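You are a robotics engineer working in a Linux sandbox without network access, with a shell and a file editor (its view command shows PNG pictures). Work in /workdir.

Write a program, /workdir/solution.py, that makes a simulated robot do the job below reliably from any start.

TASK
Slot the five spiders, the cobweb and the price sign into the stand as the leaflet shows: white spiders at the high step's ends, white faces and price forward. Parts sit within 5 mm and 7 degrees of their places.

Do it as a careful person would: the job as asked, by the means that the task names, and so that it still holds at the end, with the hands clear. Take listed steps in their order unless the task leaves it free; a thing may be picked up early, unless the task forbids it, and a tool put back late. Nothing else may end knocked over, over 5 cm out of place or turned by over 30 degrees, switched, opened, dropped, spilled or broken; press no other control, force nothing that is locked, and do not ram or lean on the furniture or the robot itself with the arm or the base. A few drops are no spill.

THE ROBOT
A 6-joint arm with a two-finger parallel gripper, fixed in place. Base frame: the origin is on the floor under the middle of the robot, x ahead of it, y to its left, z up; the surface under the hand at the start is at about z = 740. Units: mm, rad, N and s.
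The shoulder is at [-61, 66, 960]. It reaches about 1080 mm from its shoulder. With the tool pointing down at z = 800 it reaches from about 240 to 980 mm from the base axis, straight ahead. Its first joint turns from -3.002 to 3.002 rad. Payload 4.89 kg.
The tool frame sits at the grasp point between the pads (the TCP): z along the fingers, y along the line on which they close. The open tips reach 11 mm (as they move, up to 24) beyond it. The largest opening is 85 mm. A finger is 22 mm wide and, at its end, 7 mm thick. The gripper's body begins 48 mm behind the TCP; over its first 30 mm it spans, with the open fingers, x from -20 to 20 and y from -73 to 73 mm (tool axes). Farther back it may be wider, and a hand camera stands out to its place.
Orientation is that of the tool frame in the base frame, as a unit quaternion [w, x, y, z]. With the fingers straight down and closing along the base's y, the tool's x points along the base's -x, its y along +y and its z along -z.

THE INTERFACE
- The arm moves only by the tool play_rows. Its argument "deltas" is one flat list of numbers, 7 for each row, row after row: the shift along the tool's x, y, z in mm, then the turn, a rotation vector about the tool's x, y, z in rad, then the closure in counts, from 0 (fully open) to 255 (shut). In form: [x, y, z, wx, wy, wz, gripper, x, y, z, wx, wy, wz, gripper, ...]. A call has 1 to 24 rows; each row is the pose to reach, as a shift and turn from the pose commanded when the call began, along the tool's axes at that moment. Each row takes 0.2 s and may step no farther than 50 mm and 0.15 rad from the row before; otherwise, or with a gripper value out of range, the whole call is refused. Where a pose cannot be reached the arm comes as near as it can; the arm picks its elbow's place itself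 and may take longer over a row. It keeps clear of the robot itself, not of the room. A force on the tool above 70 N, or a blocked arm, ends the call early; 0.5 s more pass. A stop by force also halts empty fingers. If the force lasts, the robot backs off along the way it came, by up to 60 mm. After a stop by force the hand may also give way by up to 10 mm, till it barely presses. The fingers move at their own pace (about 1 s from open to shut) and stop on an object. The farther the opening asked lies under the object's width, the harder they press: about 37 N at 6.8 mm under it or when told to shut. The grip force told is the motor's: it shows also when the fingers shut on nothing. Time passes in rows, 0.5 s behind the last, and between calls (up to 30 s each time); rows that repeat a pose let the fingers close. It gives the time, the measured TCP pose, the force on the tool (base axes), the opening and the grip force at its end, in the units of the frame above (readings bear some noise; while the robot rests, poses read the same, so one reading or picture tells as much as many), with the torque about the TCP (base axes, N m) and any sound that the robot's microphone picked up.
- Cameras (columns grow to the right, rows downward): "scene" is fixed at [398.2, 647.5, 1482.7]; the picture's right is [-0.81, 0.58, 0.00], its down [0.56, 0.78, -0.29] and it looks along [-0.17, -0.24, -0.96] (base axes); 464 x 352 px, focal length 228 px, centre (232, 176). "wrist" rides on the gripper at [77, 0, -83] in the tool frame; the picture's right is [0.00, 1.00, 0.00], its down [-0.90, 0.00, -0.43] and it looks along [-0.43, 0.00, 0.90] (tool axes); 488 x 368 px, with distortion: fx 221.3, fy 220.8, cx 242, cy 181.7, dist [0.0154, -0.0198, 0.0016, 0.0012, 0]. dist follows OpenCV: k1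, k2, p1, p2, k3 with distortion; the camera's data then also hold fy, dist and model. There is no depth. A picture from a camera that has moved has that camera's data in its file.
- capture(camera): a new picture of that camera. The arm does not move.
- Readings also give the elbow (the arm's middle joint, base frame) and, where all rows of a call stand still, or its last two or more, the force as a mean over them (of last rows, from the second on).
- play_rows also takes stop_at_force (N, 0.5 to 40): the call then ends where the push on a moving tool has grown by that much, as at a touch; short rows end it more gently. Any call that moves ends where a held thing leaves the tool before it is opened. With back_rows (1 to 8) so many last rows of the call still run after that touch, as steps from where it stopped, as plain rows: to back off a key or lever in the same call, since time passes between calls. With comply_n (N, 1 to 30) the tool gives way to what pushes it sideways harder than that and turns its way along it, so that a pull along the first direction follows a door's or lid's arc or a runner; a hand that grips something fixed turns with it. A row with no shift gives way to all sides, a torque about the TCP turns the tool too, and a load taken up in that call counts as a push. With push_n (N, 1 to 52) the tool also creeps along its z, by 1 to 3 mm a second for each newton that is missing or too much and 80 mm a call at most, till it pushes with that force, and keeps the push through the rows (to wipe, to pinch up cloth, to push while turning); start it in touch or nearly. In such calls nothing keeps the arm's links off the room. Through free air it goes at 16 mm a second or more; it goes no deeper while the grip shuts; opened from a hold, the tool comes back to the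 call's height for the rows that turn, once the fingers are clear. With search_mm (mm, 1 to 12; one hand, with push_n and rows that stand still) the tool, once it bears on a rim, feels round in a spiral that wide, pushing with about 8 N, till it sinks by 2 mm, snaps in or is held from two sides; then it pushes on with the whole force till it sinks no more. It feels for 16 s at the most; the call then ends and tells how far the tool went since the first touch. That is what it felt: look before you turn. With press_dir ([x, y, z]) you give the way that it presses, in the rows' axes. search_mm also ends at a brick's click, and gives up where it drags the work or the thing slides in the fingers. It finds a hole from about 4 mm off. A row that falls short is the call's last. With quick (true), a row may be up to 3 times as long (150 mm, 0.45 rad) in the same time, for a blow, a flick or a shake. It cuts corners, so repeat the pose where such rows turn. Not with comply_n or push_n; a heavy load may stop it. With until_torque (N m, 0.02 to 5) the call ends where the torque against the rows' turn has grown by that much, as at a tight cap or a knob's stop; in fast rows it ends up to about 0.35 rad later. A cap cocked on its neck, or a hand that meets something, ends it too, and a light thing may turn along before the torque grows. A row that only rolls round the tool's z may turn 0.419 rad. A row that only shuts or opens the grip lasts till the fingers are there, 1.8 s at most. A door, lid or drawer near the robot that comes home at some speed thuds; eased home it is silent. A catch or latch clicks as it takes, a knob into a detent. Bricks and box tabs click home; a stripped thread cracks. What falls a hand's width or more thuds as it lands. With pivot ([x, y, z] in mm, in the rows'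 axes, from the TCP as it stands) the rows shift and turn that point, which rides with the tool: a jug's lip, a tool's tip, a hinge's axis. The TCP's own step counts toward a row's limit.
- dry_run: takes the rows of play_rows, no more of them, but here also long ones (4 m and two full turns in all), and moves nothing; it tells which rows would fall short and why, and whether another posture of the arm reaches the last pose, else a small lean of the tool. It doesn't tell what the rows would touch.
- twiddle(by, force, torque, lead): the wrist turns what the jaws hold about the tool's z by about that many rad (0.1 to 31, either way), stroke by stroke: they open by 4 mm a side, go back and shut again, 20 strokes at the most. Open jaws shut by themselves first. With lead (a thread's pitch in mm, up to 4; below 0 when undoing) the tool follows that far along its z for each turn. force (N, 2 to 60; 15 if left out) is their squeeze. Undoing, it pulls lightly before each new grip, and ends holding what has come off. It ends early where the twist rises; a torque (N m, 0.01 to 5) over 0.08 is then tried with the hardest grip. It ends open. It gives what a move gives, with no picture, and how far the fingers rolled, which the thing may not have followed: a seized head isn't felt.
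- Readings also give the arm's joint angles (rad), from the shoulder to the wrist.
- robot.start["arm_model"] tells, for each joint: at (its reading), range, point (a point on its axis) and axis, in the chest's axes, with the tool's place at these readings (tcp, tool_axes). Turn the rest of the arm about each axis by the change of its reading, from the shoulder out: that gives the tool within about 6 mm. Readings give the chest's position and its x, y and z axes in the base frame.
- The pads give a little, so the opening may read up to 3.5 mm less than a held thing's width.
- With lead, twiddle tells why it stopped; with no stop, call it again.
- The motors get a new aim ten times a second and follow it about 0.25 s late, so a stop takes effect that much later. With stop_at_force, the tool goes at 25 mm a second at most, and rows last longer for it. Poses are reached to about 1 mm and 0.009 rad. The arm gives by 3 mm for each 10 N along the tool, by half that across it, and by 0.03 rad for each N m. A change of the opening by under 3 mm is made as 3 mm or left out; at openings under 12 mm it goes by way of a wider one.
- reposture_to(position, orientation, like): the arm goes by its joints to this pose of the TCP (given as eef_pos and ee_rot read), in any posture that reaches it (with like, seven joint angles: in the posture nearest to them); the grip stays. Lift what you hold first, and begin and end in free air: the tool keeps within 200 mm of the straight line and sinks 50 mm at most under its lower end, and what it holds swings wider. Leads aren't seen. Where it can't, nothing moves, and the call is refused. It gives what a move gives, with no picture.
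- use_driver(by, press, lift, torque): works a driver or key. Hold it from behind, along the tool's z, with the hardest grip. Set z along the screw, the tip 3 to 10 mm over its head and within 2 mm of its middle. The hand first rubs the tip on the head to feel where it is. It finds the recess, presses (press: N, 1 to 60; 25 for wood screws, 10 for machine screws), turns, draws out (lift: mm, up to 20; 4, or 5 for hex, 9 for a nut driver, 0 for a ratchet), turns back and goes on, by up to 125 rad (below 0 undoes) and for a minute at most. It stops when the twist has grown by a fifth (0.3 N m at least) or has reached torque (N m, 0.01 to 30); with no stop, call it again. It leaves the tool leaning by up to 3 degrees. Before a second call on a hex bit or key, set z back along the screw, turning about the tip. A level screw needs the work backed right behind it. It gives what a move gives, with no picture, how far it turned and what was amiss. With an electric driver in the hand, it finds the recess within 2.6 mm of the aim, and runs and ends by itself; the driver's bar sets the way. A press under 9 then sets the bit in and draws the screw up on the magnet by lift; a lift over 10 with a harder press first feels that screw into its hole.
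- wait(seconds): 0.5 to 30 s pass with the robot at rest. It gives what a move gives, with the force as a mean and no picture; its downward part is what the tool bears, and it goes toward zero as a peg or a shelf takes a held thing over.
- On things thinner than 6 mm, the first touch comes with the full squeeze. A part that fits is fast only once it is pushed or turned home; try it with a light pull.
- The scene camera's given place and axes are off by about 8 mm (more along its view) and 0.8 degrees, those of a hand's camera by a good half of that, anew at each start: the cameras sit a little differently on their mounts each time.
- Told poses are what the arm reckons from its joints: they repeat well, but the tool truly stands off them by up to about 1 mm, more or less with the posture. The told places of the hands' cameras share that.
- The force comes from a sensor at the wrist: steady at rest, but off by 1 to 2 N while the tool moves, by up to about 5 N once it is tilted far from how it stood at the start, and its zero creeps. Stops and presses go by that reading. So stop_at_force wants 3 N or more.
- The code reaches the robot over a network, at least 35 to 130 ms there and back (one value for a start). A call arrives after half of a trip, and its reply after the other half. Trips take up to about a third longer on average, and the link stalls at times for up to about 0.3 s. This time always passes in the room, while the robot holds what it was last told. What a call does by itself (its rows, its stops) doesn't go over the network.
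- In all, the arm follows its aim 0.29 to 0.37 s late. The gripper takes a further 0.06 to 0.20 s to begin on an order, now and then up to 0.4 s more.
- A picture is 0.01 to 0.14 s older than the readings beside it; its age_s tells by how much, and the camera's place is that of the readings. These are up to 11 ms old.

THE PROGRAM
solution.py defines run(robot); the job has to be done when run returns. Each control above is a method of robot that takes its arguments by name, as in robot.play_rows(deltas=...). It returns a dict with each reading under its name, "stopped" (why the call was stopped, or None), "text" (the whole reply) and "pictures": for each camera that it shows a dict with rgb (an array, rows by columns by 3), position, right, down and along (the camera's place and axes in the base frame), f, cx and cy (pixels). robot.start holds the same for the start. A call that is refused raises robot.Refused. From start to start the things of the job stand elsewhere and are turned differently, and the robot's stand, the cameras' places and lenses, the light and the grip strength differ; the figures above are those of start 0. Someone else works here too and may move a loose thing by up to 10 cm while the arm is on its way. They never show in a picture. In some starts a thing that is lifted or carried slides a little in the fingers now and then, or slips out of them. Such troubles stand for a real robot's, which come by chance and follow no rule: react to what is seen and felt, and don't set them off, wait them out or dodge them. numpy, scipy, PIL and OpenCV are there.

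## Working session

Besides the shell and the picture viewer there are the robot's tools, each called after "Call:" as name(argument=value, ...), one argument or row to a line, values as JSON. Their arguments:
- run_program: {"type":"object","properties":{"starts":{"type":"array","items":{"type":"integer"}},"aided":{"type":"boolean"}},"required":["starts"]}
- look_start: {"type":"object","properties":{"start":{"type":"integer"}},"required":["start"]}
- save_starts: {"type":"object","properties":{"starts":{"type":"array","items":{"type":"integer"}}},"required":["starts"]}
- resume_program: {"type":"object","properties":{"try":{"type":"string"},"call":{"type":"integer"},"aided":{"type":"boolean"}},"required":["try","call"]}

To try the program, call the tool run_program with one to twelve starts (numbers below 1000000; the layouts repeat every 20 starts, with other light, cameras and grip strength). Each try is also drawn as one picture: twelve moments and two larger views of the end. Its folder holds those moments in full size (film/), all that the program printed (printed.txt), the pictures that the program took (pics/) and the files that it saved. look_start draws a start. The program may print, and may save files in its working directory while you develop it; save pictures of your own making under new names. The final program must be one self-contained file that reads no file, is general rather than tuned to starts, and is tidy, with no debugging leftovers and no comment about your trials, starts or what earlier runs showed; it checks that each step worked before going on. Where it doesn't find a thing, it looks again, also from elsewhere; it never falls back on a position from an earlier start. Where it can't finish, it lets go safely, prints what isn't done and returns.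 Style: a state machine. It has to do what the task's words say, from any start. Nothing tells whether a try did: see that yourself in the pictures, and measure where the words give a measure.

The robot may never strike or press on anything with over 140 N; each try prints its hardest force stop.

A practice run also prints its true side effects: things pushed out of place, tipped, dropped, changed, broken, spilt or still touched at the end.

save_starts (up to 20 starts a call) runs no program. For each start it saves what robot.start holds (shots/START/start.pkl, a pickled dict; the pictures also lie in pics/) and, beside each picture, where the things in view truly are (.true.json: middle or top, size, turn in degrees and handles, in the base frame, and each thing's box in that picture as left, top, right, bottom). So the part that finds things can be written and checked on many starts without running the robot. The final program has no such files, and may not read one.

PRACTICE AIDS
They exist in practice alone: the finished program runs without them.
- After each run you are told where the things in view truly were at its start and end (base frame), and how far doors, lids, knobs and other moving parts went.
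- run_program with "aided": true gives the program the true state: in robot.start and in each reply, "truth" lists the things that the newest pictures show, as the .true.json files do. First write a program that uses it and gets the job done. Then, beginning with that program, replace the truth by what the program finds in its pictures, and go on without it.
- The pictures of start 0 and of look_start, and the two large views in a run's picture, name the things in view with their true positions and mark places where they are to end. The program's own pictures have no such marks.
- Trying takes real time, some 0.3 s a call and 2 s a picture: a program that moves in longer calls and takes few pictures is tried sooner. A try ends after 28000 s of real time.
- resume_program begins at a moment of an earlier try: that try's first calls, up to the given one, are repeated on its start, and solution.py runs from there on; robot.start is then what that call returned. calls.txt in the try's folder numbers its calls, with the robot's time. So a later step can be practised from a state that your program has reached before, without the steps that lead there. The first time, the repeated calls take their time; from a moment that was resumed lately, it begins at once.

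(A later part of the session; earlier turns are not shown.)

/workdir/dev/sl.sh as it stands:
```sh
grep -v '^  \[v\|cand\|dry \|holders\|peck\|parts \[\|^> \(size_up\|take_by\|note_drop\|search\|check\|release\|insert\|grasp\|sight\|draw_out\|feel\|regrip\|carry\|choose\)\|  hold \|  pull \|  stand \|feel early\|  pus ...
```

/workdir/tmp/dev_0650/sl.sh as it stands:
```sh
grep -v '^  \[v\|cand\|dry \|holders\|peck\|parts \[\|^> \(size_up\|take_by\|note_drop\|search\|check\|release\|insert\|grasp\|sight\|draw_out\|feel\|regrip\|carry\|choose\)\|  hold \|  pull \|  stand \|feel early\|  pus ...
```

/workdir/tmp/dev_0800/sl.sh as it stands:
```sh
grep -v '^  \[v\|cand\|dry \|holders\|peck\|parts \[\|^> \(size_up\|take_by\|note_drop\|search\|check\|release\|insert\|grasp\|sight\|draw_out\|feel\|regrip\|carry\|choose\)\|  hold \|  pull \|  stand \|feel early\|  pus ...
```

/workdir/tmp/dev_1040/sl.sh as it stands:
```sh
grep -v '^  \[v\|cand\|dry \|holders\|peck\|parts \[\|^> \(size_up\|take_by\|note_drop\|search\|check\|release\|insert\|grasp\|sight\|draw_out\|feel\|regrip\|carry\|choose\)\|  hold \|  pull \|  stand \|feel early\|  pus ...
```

```bash
cd /workdir; ls dev; wc -l dev/*.py | tail -30; grep -n "def " dev/f_job.py
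```

```text
a_base.py
b_arm.py
c_shapes.py
cal.pkl
cases.pkl
d_view.py
dbg.py
e_collect.py
e_drop.py
e_drop2.py
e_parts.py
e_reach.py
e_stop.py
e_swing.py
e_t.py
ed.py
f_job.py
fallen.pkl
final.sh
lay.pkl
lg.sh
lint.py
load.py
mk.sh
rc.sh
res.sh
rs.sh
sl.sh
st.sh
t_ba.py
t_band.py
t_band2.py
t_band3.py
t_band4.py
t_cal.py
t_cal2.py
t_cloth.py
t_col.py
t_f2.py
t_fall.py
t_fore.py
t_groove.py
t_hand.py
t_hold.py
t_k.py
t_lay.py
t_lay2.py
t_link.py
t_link2.py
t_q.py
t_r2.py
t_rail.py
t_res.py
t_room.py
t_route.py
t_scan.py
t_score.py
t_score2.py
t_score3.py
t_search.py
t_shape.py
t_sign.py
t_sim.py
t_web.py
t_web2.py
t_x.py
web.py
    14 dev/t_f2.py
     9 dev/t_fall.py
    31 dev/t_fore.py
    27 dev/t_groove.py
    23 dev/t_hand.py
    22 dev/t_hold.py
     8 dev/t_k.py
    19 dev/t_lay.py
    25 dev/t_lay2.py
    25 dev/t_link.py
    25 dev/t_link2.py
    13 dev/t_q.py
     3 dev/t_r2.py
    28 dev/t_rail.py
    20 dev/t_res.py
    19 dev/t_room.py
    35 dev/t_route.py
    14 dev/t_scan.py
    23 dev/t_score.py
    57 dev/t_score2.py
    12 dev/t_score3.py
    34 dev/t_search.py
    10 dev/t_shape.py
    19 dev/t_sign.py
    32 dev/t_sim.py
    23 dev/t_web.py
    13 dev/t_web2.py
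     5 dev/t_x.py
    43 dev/web.py
  2912 total
14:def grip_at(x, z, side, tilt=0.0):
19:def ways_in(kind, slot):
39:def pinches(shape):
52:    def __init__(self, kind, pose, score=1.0):
57:    def stands_by(self, pose):
64:    def __init__(self, robot):
84:    def run(self):
103:    def todo(self):
106:    def count(self, what):
111:    def limit(self, what, most):
117:    def look(self):
122:    def seat_of(self, slot):
125:    def placed_rims(self):
128:    def obstacles(self):
143:    def boxes(self):
151:    def route(self, goal):
161:        def room(pose):
164:        def cleared(pose):
172:        def over(lift, bow, hump, step):
190:    def travel(self, *goals):
200:    def view_of(self, target, yaw, back, height):
209:    def find_stand(self):
225:    def calibrate_camera(self):
241:    def lacking(self):
246:    def note_parts(self, view, middle, reach):
259:    def survey(self):
275:    def next_step(self):
290:    def choose(self):
303:        def cost(option):
328:    def sight(self):
344:    def take_hold(self, pose):
354:    def close_on(self, pose, goal):
359:    def grasp(self):
372:    def draw_out(self):
385:    def carry(self):
404:    def rest(self):
407:    def foot(self, place):
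411:    def hop(self, stage):
419:    def touch_down(self, rest):
429:    def look_along(self):
440:    def feel(self, settled=False):
461:    def regrip(self):
475:    def feel_again(self):
478:    def probe(self, mouth, depth, hinge=np.inf):
516:    def insert(self):
521:    def return_to_rest(self):
528:    def release(self):
535:    def views_of_seat(self):
548:    def is_seated(self, pose):
552:    def check(self):
570:    def finish(self):
577:    def views_round(self, place, height):
582:    def views_across(self, place, yaw):
587:    def doubt(self):
597:    def note_drop(self):
608:    def search(self):
626:    def room_for(self, tool, hand=WIDE_HAND):
633:    def within_stand(self, points):
638:    def cramped(self, tool):
642:    def fronts(self, pose):
647:    def face_grips(self, pose):
661:    def holders(self, grip):
681:    def lays(self, grip):
711:    def size_up(self):
728:    def take_by_faces(self):
748:    def pinch(self):
789:    def pushes(self):
821:    def push(self):
846:    def put_off(self):
852:    def let_go(self):
855:    def lay_down(self):
868:    def stand_up(self):
910:    def back_off(self):
923:    def give_up(self):
938:def run(robot):
```

```bash
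cd /workdir; ls -d 068*; ls 068_start1082 | head -120; W=170 sh dev/sl.sh 068_start1082 | tail -120
```

```text
 FELL 0.94 (([403.92, 514.53, 755.42]), ([21.82, 98.03])) []
 close 0.94 [-0.23 0.09 0.15 0.53 0.16 0.91] tilt [22.48 97.59] middle [404.08 514.43 755.61]
> pinch 6 t 934.3 call 512
 rooms [-0. -5. 0. -9. 0. 0. 0. 0. 0. 0. 0. 0. 0.]
> push 6 t 934.3 call 512
 pushes -78 [-0.5 -0.87 0. ] 80 0
 pushes -77 [-0.71 -0.71 0. ] 80 0
 pushes -73 [-0.26 -0.97 0. ] 80 0
 pushes -71 [-0.87 -0.5 0. ] 80 0
 pushes -71 [-0.5 -0.87 0. ] 130 0
 pushes -69 [-0.71 -0.71 0. ] 130 0
 pushes -68 [-0. -1. 0.] 80 0
 pushes -67 [-0.97 -0.26 0. ] 80 1
 pushes -66 [-0.5 -0.87 0. ] 40 0
 pushes -65 [-0.26 -0.97 0. ] 130 0
 pushes -64 [-0.87 -0.5 0. ] 130 0
 pushes -63 [-0.71 -0.71 0. ] 40 0
 pushes -61 [-0. -1. 0.] 130 0
 pushes -59 [-0.97 -0.26 0. ] 130 1
 pushes -59 [-0.26 -0.97 0. ] 40 0
 pushes -56 [-0.87 -0.5 0. ] 40 0
 pushes -49 [-0. -1. 0.] 40 0
 pushes -45 [ 0.26 -0.97 0. ] 80 1
 pushes -45 [-0.97 -0.26 0. ] 40 1
 pushes -44 [ 0.26 -0.97 0. ] 130 1
 pushes -37 [-1. 0. 0.] 130 0
 pushes -32 [-1. 0. 0.] 80 0
 pushes -26 [ 0.26 -0.97 0. ] 40 1
 pushes -20 [ 0.5 -0.87 0. ] 130 0
 pushes -19 [-1. 0. 0.] 40 0
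 pushes -5 [ 0.5 -0.87 0. ] 80 0
 pushes -4 [ 0.5 -0.87 0. ] 40 0
 pushes 15 [-0.97 0.26 0. ] 40 0
 pushes 22 [-0.97 0.26 0. ] 130 0
 pushes 30 [ 0.71 -0.71 0. ] 40 0
 pushes -78 [-0.5 -0.87 0. ] 80 15
 on it True True [1.45 0.18 3.68 0.06 0.23 0.3 ] [-0.9 0.1 1.8]
 dragged [-39.9 -69.5 -9. ] [ 3.3 6.7 11.5]
 FELL 0.94 (([403.72, 514.21, 755.44]), ([22.64, 99.13])) []
 close 0.94 [-0.14 0.72 0.06 1.59 0.02 0.36] tilt [22.37 97.65] middle [403.84 514.22 755.54]
> pinch 6 t 1019.5 call 552
 rooms [-0. -5. 0. -9. 0. 0. 0. 0. 0. 0. 0. 0. 0.]
> push 6 t 1019.5 call 552
 pushes -79 [-0.5 -0.87 0. ] 80 0
 pushes -77 [-0.71 -0.71 0. ] 80 0
 pushes -73 [-0.26 -0.97 0. ] 80 0
 pushes -71 [-0.5 -0.87 0. ] 130 0
 pushes -71 [-0.87 -0.5 0. ] 80 0
 pushes -69 [-0.71 -0.71 0. ] 130 0
 pushes -69 [-0. -1. 0.] 80 0
 pushes -67 [-0.97 -0.26 0. ] 80 2
 on it False True [-1.82 -2.13 -9.6 0.24 0.03 0.01] [-1.6 0.6 1. ]
 dragged [-84.3 -22.8 1.9] [-0.6 1.4 0.8]
 FELL 0.94 (([403.74, 514.34, 755.1 ]), ([21.96, 96.16])) []
 close 0.94 [-0.12 -0.93 0.18 -1.03 -0.13 0.01] tilt [22.28 97.08] middle [403.89 514.18 755.53]
> pinch 6 t 1098.5 call 591
 rooms [-0. -4. 0. -8. 0. 0. 0. 0. 0. 0. 0. 0. 0.]
> push 6 t 1098.5 call 591
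TROUBLE push too many tries to get at the fallen cut-out
> back_off 6 t 1098.5 call 591
> survey 6 t 1101.3 call 593
 chose price sign [408.99 492.45] [ 0. -59. 19.] [ 0. 0. 47.] [180. -0. 0.] roll [-2.57 -1.67 -1.67]
> doubt 6 t 1184.0 call 642
 close 0.61 [ 3.01 8.93 -13.75 -1.21 -10.88 -8.29] tilt [89.59 10.94] middle [405.11 501.87 767.87]
 FELL 0.95 (([403.95, 513.87, 755.07]), ([20.75, 97.59])) []
 close 0.94 [-0.19 -0.09 -0.38 0.09 -0.31 1.52] tilt [22.14 97.4 ] middle [403.96 514.32 755.36]
> pinch 6 t 1264.6 call 682
 rooms [-0. -4. 0. -9. 0. 0. 0. 0. 0. 0. 0. 0. 0.]
> push 6 t 1264.6 call 682
 pushes -79 [-0.5 -0.87 0. ] 80 0
 pushes -77 [-0.71 -0.71 0. ] 80 0
 pushes -73 [-0.26 -0.97 0. ] 80 0
 pushes -72 [-0.5 -0.87 0. ] 130 0
 pushes -72 [-0.87 -0.5 0. ] 80 0
 pushes -70 [-0.71 -0.71 0. ] 130 0
 pushes -69 [-0. -1. 0.] 80 0
 pushes -68 [-0.97 -0.26 0. ] 80 2
 !! clock: 1279.5 | eef_pos: [450.5, 518.9, 847.7] | ee_rot: [0.211, -0.483, 0.849, -0.034] | wrist_force: [-3.1, 0.2, 5.9] | torque: [-0.14, -0.11, -0.05] | finger_gap: 
TROUBLE push stopped in row 15: the force on the tool passed its limit at 76 N (the readings are from after the stop); the commanded pose is now the measured one
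> back_off 6 t 1279.5 call 687
> survey 6 t 1281.2 call 689
 chose price sign [408.86 491.46] [ 0. -59. 19.] [ 0. 0. 47.] [-0. -0. 0.] roll [0.52 1.47 1.47]
> doubt 6 t 1356.8 call 737
 close 0.61 [ 3.8 8.7 -14.08 -2.62 -10.47 -10.38] tilt [88.35 10.78] middle [405.49 501.44 767.55]
 FELL 0.95 (([403.95, 513.83, 755.46]), ([20.66, 96.7 ])) []
 close 0.94 [-0.04 -0.18 -0.19 -0.54 -0.05 1.34] tilt [22.11 97.19] middle [403.9 514.04 755.42]
> pinch 6 t 1433.2 call 776
 rooms [ 0. -4. 0. -8. 0. 0. 0. 0. 0. 0. 0. 0. 0.]
> push 6 t 1433.2 call 776
 pushes -79 [-0.5 -0.87 0. ] 80 0
 pushes -78 [-0.71 -0.71 0. ] 80 0
 pushes -74 [-0.26 -0.97 0. ] 80 0
 pushes -72 [-0.87 -0.5 0. ] 80 0
 pushes -72 [-0.5 -0.87 0. ] 130 0
 pushes -71 [-0.71 -0.71 0. ] 130 0
 pushes -70 [-0. -1. 0.] 80 0
 pushes -69 [-0.97 -0.26 0. ] 80 2
 !! clock: 1448.2 | eef_pos: [451.1, 518.0, 848.1] | ee_rot: [0.211, -0.484, 0.849, -0.035] | wrist_force: [-2.9, 0.3, 5.0] | torque: [-0.2, -0.18, -0.11] | finger_gap: 0
TROUBLE push stopped in row 15: the force on the tool passed its limit at 76 N (the readings are from after the stop); the commanded pose is now the measured one
> back_off 6 t 1448.2 call 781
> survey 6 t 1450.0 call 783
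 chose price sign [408.85 492.39] [ 0. -59. 19.] [ 0. 0. 47.] [180. -0. 0.] roll [-2.61 -1.67 -1.67]
> doubt 6 t 1529.8 call 832
 close 0.61 [ 3.46 9.14 -12.44 -0.17 -10.95 -10.03] tilt [90.79 10.94] middle [405.06 501.52 769.17]
 FELL 0.95 (([403.98, 513.83, 755.27]), ([20.64, 97.59])) []
 close 0.94 [-0. 0.3 -0.37 0.19 -0.3 1.56] tilt [22.02 97.31] middle [403.91 514.26 755.18]
> pinch 6 t 1615.3 call 872
 rooms [-0. -4. 0. -9. 0. 0. 0. 0. 0. 0. 0. 0. 0.]
> push 6 t 1615.3 call 872
 pushes -79 [-0.5 -0.87 0. ] 80 0
 pushes -77 [-0.71 -0.71 0. ] 80 0
 pushes -73 [-0.26 -0.97 0. ] 80 0
 pushes -72 [-0.5 -0.87 0. ] 130 0
 pushes -72 [-0.87 -0.5 0. ] 80 0
 pushes -70 [-0.71 -0.71 0. ] 130 0
 pushes -69 [-0. -1. 0.] 80 0
 pushes -68 [-0.97 -0.26 0. ] 80 2
 !! clock: 1631.3 | eef_pos: [450.3, 518.8, 847.8] | ee_rot: [0.211, -0.487, 0.847, -0.034] | wrist_force: [-2.8, 0.2, 5.7] | torque: [-0.27, -0.13, -0.09] | finger_gap: 
TROUBLE push stopped in row 15: the force on the tool passed its limit at 76 N (the readings are from after the stop); the commanded pose is now the measured one
> give_up 6 t 1631.3 call 877ls: cannot access '068*': No such file or directory
ls: cannot access '068_start1082': No such file or directory
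```

```bash
cd /workdir; cat dev/sl.sh dev/res.sh; ls; sed -n 1,345p dev/f_job.py
```

```text
grep -v '^  \[v\|cand\|dry \|holders\|peck\|parts \[\|^> \(size_up\|take_by\|note_drop\|search\|check\|release\|insert\|grasp\|sight\|draw_out\|feel\|regrip\|carry\|choose\)\|  hold \|  pull \|  stand \|feel early\|  push \|released\|  sight' /workdir/runs/$1/log.txt | sed 's/array//g; s/  */ /g; s/ from \[.*//' | cut -c1-${W:-150}
# usage: [STATE=name] res.sh run_folder call [extra files]
cd /workdir/dev
python -c "
import base64,sys,pickle
from collections import Counter
d,name,jaws=pickle.load(open('../runs/$1/s%03d.pkl' % int('$2'),'rb'))
if '$STATE': name='$STATE'; d['setbacks']=0
sys.stderr.write(name+'\n')
print('_RESUME = (%d, %r)' % (int('$2'), base64.b64encode(pickle.dumps((d,name,jaws))).decode()))" > /tmp/res.py
sh mk.sh "/tmp/res.py $3 $4"
dev
pics
runs
shots
solution.py
start0
tmp
# ---------------------------------------------------------------- the job

# The leaflet's steps: which cut-out goes into which slot.
LEAFLET = (("cobweb", 0), ("brown spider", 1), ("white spider", 2), ("white spider", 3),
           ("brown spider", 4), ("brown spider", 5), ("price sign", 6))
CARRY_TIPS = {"cobweb": 98.0, "brown spider": 24.0, "white spider": 24.0, "price sign": 15.0}
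ALIKE_BEHIND = ("cobweb", "brown spider")      # these look the same from both sides
LOW_REST = -59.0        # far enough forward on the low step for the hand to clear the high row
CLUTTER = 115.0         # whatever crosses the table keeps this high above it
PATIENCE = 3            # setbacks with one cut-out, before giving up
SLIDE = 60.0            # how far a cut-out can slide down and still be in the fingers


def grip_at(x, z, side, tilt=0.0):
    """The tool in a cut-out's frame, its tips at x, z. The camera is on side +1 or -1 of x."""
    return shift(x, 0, z) @ attitude(np.pi * (side > 0), -tilt) @ shift(z=-TIPS)


def ways_in(kind, slot):
    """The ways to take a cut-out to a slot: carrying grip, places to set it down, last grip.

    It is carried deep in the fingers. Where the hand would then meet what is already in the
    stand, it is stood on a step and taken anew: from the side in front of the cobweb, higher up
    in the low row.
    """
    x, y, z = SLOTS[slot]
    for side in (1, -1):
        carry = grip_at(0, CARRY_TIPS[kind], side)
        beside, low = (x, y - 12, z), (x, LOW_REST, STEPS[0][2])
        if slot == 1:
            for first, (out, up, tilt) in product(((-side * 95, y - 12, z), low), ((35, 30, 60), (45, 32, 45))):
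                yield carry, [first, beside], grip_at(-side * out, up, side, rad(tilt))
        elif z < STEPS[1][2]:
            yield carry, [low], grip_at(-27 * np.sign(x), 47 if kind == "price sign" else 56, side)
        else:
            yield carry, [beside], carry


def pinches(shape):
    """The ways to take a lying cut-out by its edges, with the lower corner of each finger.

    The tool is tilted from the cut-out's top toward its foot. The camera is on the foot's side,
    or below zero on the top's.
    """
    width, z = shape.waist
    return [shift(0, 1.5, z) @ attitude(np.sign(tilt) * np.pi / 2, rad(tilt))
            @ shift(11 * np.sign(tilt) * (1 if abs(tilt) < 90 else -1), 0, -tips_at(width))
            for tilt in shape.tilts]


class Part:
    def __init__(self, kind, pose, score=1.0):
        self.kind, self.pose, self.score = kind, pose, score
        self.shape = SHAPES[kind]
        self.left_at = None     # where it lies, if it fell and was left for later

    def stands_by(self, pose):
        return np.linalg.norm((self.pose - pose)[:2, 3]) < 170


class Job:
    """A state machine: each state is a method that gives the next state."""

    def __init__(self, robot):
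        self.robot, self.arm = robot, Arm(robot)
        self.mount, self.stand, self.table = np.eye(4), None, TABLE
        self.loose = []         # cut-outs seen standing on the table
        self.waiting = []       # fallen ones that are left for later
        self.placed = {}        # slot number: kind
        self.aside = np.zeros(len(SLOTS))       # how far to aim along each slot, after a tab has caught on its end
        self.cloth = np.zeros((1, 3))
        self.part = self.slot = None
        self.grip = self.carry_grip = self.next_grip = self.last_grip = None
        self.no_load = None     # what the wrist felt in free air, just before it took hold
        self.rests = []         # where the held cut-out is set down on its way to the slot
        self.stage = 0          # which of these is next
        self.rails = []         # where cut-outs stood and none stands now
        self.upset = False      # whether the cut-out has been dropped, or was not as it seemed
        self.fallen = None      # the pose of one that fell, with the face that shows as its front
        self.face_shows = True  # whether that is its true front
        self.tried = []         # the pinches that did not catch it
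        self.visits, self.setbacks = Counter(), 0

    def run(self):
        state = self.find_stand
        state = _T.get('state') or state  #D
        while state:
            try:
                snap(self, state)  #D
                state = state()
            except Dropped as trouble:
                print(f"{state.__name__}: {trouble}")
                trace('DROP', self.part.kind, state.__name__, self.arm.reading['clock'], 'moved', (self.arm.pose @ inv(self.grip) - self.part.pose)[:3, 3])  #D
                state = self.note_drop
            except Trouble as trouble:
                print(f"{state.__name__}: {trouble}")
                trace('TROUBLE', state.__name__, trouble)  #D
                self.setbacks += 1
                state = self.back_off if self.setbacks <= PATIENCE else self.give_up
        for kind, slot in self.todo():
            print(f"Not done: no {kind} is in slot {slot + 1}.")

    def todo(self):
        return [(kind, slot) for kind, slot in LEAFLET if slot not in self.placed]

    def count(self, what):
        """Counts one more try at something, for this slot."""
        self.visits[what, self.slot] += 1
        return self.visits[what, self.slot]

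    def limit(self, what, most):
        if self.count(what) > most:
            raise Trouble(f"too many tries to {what}")

    # ------------------------------------------------------------ getting about

    def look(self):
        view = View(self.arm.picture(), self.mount)
        keep(self, view)  #D
        return view

    def seat_of(self, slot):
        return self.stand @ shift(*SLOTS[slot] - Z * SLOT_DEPTH)

    def placed_rims(self):
        return [apply(self.seat_of(slot), SHAPES[kind].rim(15)) for slot, kind in self.placed.items()]

    def obstacles(self):
        """Points on the shirts, the cut-outs and the stand, and points on the leaflet's side of the stand."""
        known, beyond = [self.cloth], np.zeros((1, 3))
        known += [apply(part.pose, part.shape.rim(15)) for part in self.loose]
        known += [apply(part.left_at, part.shape.rim(15)) for part in self.waiting]
        if self.stand is not None:
            known += [apply(self.stand, step_points(0, 25)), *self.placed_rims()]
            outward = upright(*self.stand[:3, 3], polar(self.stand[:3, 3])[1])
            depth = max(260, 160 + apply(inv(outward) @ self.stand, step_points(0, 2))[:, 0].max())
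            sheet = [[depth - 0.4 * abs(y) - 0.36 * (270 - z), y, z]
                     for y in range(-240, 241, 30) for z in range(120, 271, 30)]
            roof = list(product(depth + np.arange(0, 301, 50), range(-350, 351, 50), [270]))
            beyond = apply(outward, sheet + roof)
        return np.vstack(known), beyond

    def boxes(self):
        """Boxes round the hand and what it holds, with room for that to slide."""
        hand = HAND if self.fallen is None else WIDE_HAND
        if not self.arm.holding:
            return hand
        rim = apply(inv(self.grip), np.vstack([self.part.shape.rim(15), [[0, 0, -SLIDE * 0.7]]]))
        return np.vstack([hand, np.r_[(rim.max(0) + rim.min(0)) / 2, np.ptp(rim, axis=0) / 2]])

    def route(self, goal):
        """A way up, over and down to goal that is clear and in reach; None if there is none."""
        if not ARM_FOLDED - 15 < np.hypot(*stretch(goal)) < ARM_LENGTH + 8:
            return None
        known, beyond = self.obstacles()
        if self.fallen is not None and not self.arm.holding:
            known = np.vstack([known, apply(self.fallen, self.part.shape.rim(15))])
        boxes, start = self.boxes(), self.arm.pose
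        step = 12 if self.arm.holding else 40

        def room(pose):
            return min(clearance(pose, boxes, known), arm_clearance(pose, known))

        def cleared(pose):
            pose = shift(z=max(0, TABLE + CLUTTER - lowest(pose, boxes))) @ pose
            while room(pose) < 20:
                pose = shift(z=10) @ pose
            return pose

        first, last = cleared(start), cleared(goal)

        def over(lift, bow, hump, step):
            high, far = shift(z=lift) @ first, shift(z=lift) @ last
            path = line(first, high, step) + line(high, far, max(step, 20), bow, hump) + line(far, last, step)
            return [within_reach(pose) for pose in path]

        swings = []
        for lift, bow, hump in product((0, 50, 110), (0, 70, -70, -150), (0, 40, 90)):
            swing = over(lift, bow, hump, 40)
            if all(room(pose) > 15 for pose in swing[::-1]):
                nearness = sum(max(0, 30 - clearance(pose, boxes, beyond)) for pose in swing)
                swings.append((1.5 * lift + abs(bow) + hump + 3 * nearness, lift, bow, hump))
        for _, *swing in sorted(swings)[:8]:
            path = line(start, first, step) + over(*swing, step) + line(last, goal, step if self.fallen is None else 12)
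            path = [within_reach(pose) for pose in path[:-1]] + [goal]
            if self.arm.can_follow(path):
                return path
        return None

    def travel(self, *goals):
        """Goes to the first of these poses that can be reached. Tells whether there was one."""
        for goal in goals:
            path = self.route(goal)
            if path:
                self.arm.follow(path)
                return True
        trace('  no route', [g[:3, 3] for g in goals])  #D
        return False

    def view_of(self, target, yaw, back, height):
        """Looks at a point from so far back and above. None if the arm cannot get there."""
        eyes = [apply(upright(*target, yaw), [-back * share, 0, height - lower])
                for share, lower in ((1, 0), (0.6, 30), (1.4, 30), (0.2, 60))]
        tools, beyond = [looking(eye, target, yaw) for eye in eyes], self.obstacles()[1]
        return self.look() if self.travel(*(tool for tool in tools if clearance(tool, HAND, beyond) > 12)) else None

    # ------------------------------------------------------------ states: finding things

    def find_stand(self):
        self.limit("find the stand", 3)
        scene = View(self.robot.capture(camera="scene")["pictures"]["scene"])
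        here = polar(self.arm.pose[:3, 3])[1]
        places = [apply(upright(*SHOULDER[:2], TABLE, here + aside), X * 600) for aside in (0, -0.6, 0.6, -1.2, 1.2)]
        hint = spot_stand(scene)
        if hint is not None:
            places.insert(0, hint)
        for place in places:
            view = self.view_of(place, polar(place)[1], 90, 400)
            stand = view and guess_stand(view, self.table)
            if stand is not None:
                self.stand = stand
                return self.carry if self.arm.holding else self.calibrate_camera
        raise Trouble("the stand was not found")

    def calibrate_camera(self):
        ahead, views = polar(self.stand[:3, 3])[1] - 0.25, []
        end = 130 * np.sign(self.stand[:3, 0] @ turn(Z * ahead)[:3, 1])
        for yaw, back, aside, along in ((-2.4, 0, 0, -end), (-0.8, 100, 0, end), (0, 40, 60, 0),
                                        (0.8, 20, -60, -end), (2.4, 100, 0, end)):
            target = apply(self.stand, [along, 0, 70])
            eyes = [apply(upright(*target, ahead + yaw), [-back - more, aside, 220]) for more in (0, 50, -50, 100)]
            if self.travel(*(looking(eye, target, ahead + yaw) for eye in eyes)):
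                views.append(self.look())
        result = views and calibrate(views, self.stand)
        if not result:
            return self.find_stand
        self.mount, self.stand = result
        self.table = self.stand[2, 3]
        return self.survey

    def lacking(self):
        """The kinds of which fewer have been seen than are still to be placed."""
        wanted, seen = [kind for kind, _ in self.todo()], [part.kind for part in self.loose + self.waiting]
        return [kind for kind in SHAPES if seen.count(kind) < wanted.count(kind)]

    def note_parts(self, view, middle, reach):
        """Adds the cut-outs seen round middle. Of two in one place the likelier stays."""
        middle = np.r_[middle[:2], self.table + RAIL_FLOOR]
        kinds = sorted({kind for kind, _ in self.todo()})
        seen = [Part(kind, pose, score) for score, kind, pose in find_parts(view, middle, reach, kinds)]
        parts, self.loose = self.loose + seen, []
        for part in sorted(parts, key=lambda part: -part.score - 0.2 * (part.kind == "white spider")):
            x, y, _ = np.abs(apply(inv(self.stand), part.pose[:3, 3]))
            apart = all(np.linalg.norm((part.pose - other.pose)[:2, 3]) > 35 for other in self.loose)
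            if apart and (x > HALF_LENGTH + 20 or y > 90):
                self.loose.append(part)
        trace('  parts', [(p.kind[:3], p.pose[:2, 3].round(), round(np.degrees(yaw_of(p.pose))), round(p.score, 2)) for p in self.loose])  #D

    def survey(self):
        self.limit("find the cut-outs", 3)
        self.arm.jaws = OPEN
        bearing = polar(self.stand[:3, 3])[1]
        outward = upright(*self.stand[:3, 3], bearing)
        for out, aside in ((-60, -320), (80, 320), (60, -320), (-20, 320), (-100, -200), (100, 450),
                           (-100, -450), (0, 200), (-200, 300), (-200, -300), (200, -300), (200, 300)):
            if not self.lacking():
                break
            place = apply(outward, [out, aside, 0])
            view = self.view_of(apply(outward, [out + 40, aside, 0]), bearing - 0.15, 200, 380)
            if view:
                self.note_parts(view, place, 190)
                self.cloth = max(self.cloth, spot_cloth(view, self.table), key=len)
        return self.search if self.fallen is not None and self.part.kind in self.lacking() else self.choose

    def next_step(self):
        """The leaflet's next kind and slot, and the cut-outs for it.

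        What stands in the way of a fallen one goes first, once the two slots that need the most room are done.
        """
        in_way = [part for part in self.loose if any(part.stands_by(other.left_at) for other in self.waiting)]
        for kind, slot in self.todo():
            first, spare, fallen = ([part for part in group if part.kind == kind]
                                    for group in (in_way, self.loose, self.waiting))
            if not in_way:
                return kind, slot, spare or fallen
            if first or (spare and slot < 2):
                return kind, slot, first or spare
        return kind, slot, []

    def choose(self):
        """Picks the next step, a cut-out for it and a way to hold that."""
        if not self.todo():
            return self.finish
        if self.slot in self.placed:
            self.upset, self.setbacks = False, 0
        self.fallen = None
        kind, self.slot, parts = self.next_step()
        if not parts:
            return self.survey
        seat = self.seat_of(self.slot)
        around = np.vstack([self.obstacles()[1]] + [apply(part.pose, part.shape.rim(15)) for part in self.loose])

        def cost(option):
            part, (carry, rests, last) = option
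            tools = self.stand @ shift(*rests[0]) @ last, seat @ last
            rolls = [wrist_roll(pose) for pose in (part.pose @ carry, seat @ carry, *tools)]
            folded = max(0, *(330 - polar(apply(tool, -Z * WRIST_BACK))[0] for tool in tools))
            crowded = max(0, *(40 - clearance(tool, HAND, around) for tool in tools))
            camera_out = abs(apply(shift(*SLOTS[self.slot]) @ last, CAMERA[:3, 3])[0]) > 170
            return (np.linalg.norm((part.pose - seat)[:2, 3]) / 300 + abs(rolls[1] - rolls[0]) / 3
                    + 10 * max(0, np.abs(rolls).max() - 2.7) + folded / 30 + crowded / 10 + camera_out
                    + (rests[-1][2] - rests[0][2]) / 25 - 2 * part.score)

        for part, (carry, rests, last) in sorted(product(parts, ways_in(kind, self.slot)), key=cost):
            if all(self.route(pose) for pose in (part.pose @ carry, self.stand @ shift(*rests[0]) @ last, seat @ last)):
                self.part, self.rests = part, rests
                self.grip, self.carry_grip, self.last_grip = carry, carry, last
                trace('  chose', kind, part.pose[:2, 3], np.array(rests[0]), apply(last, Z * TIPS), np.degrees(angles_of(last)), 'roll', np.array([wrist_roll(p) for p in (part.pose @ carry, seat @ carry, seat @ last)]))  #D
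                if part not in self.waiting:
                    return self.sight
                self.waiting.remove(part)
                self.upset, self.fallen = True, part.left_at
                return self.search
        raise Trouble(f"the arm cannot take a {kind} to its slot")

    # ------------------------------------------------------------ states: fetching

    def sight(self):
        """Looks at the cut-out from close by, just before taking it."""
        self.limit("take the cut-out", 6)
        part = self.part
        self.arm.jaws = AJAR
        height = max(125 - CARRY_TIPS[part.kind], 82)
        if not self.travel(*(part.pose @ shift(0, -front, height) @ self.grip for front in (85, 110, 60))):
            raise Trouble(f"the {part.kind} is out of reach")
        view = self.look()
        pose, score = refit_part([view], part.kind, part.pose, (0, 1, 3, 5))
        trace('  sight', round(score, 2), six(inv(part.pose) @ pose), truth(self, part.kind, pose))  #D
        if score < SURE[part.kind] or not right_colour([view], part.kind, pose):
            return self.doubt
        part.pose = upright(*pose[:3, 3], rail_yaw(view, pose) if part.shape is SIGN else yaw_of(pose))
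        return self.grasp

    def take_hold(self, pose):
        """Shuts the fingers on the cut-out standing at pose, and notes how it then lies in them."""
```

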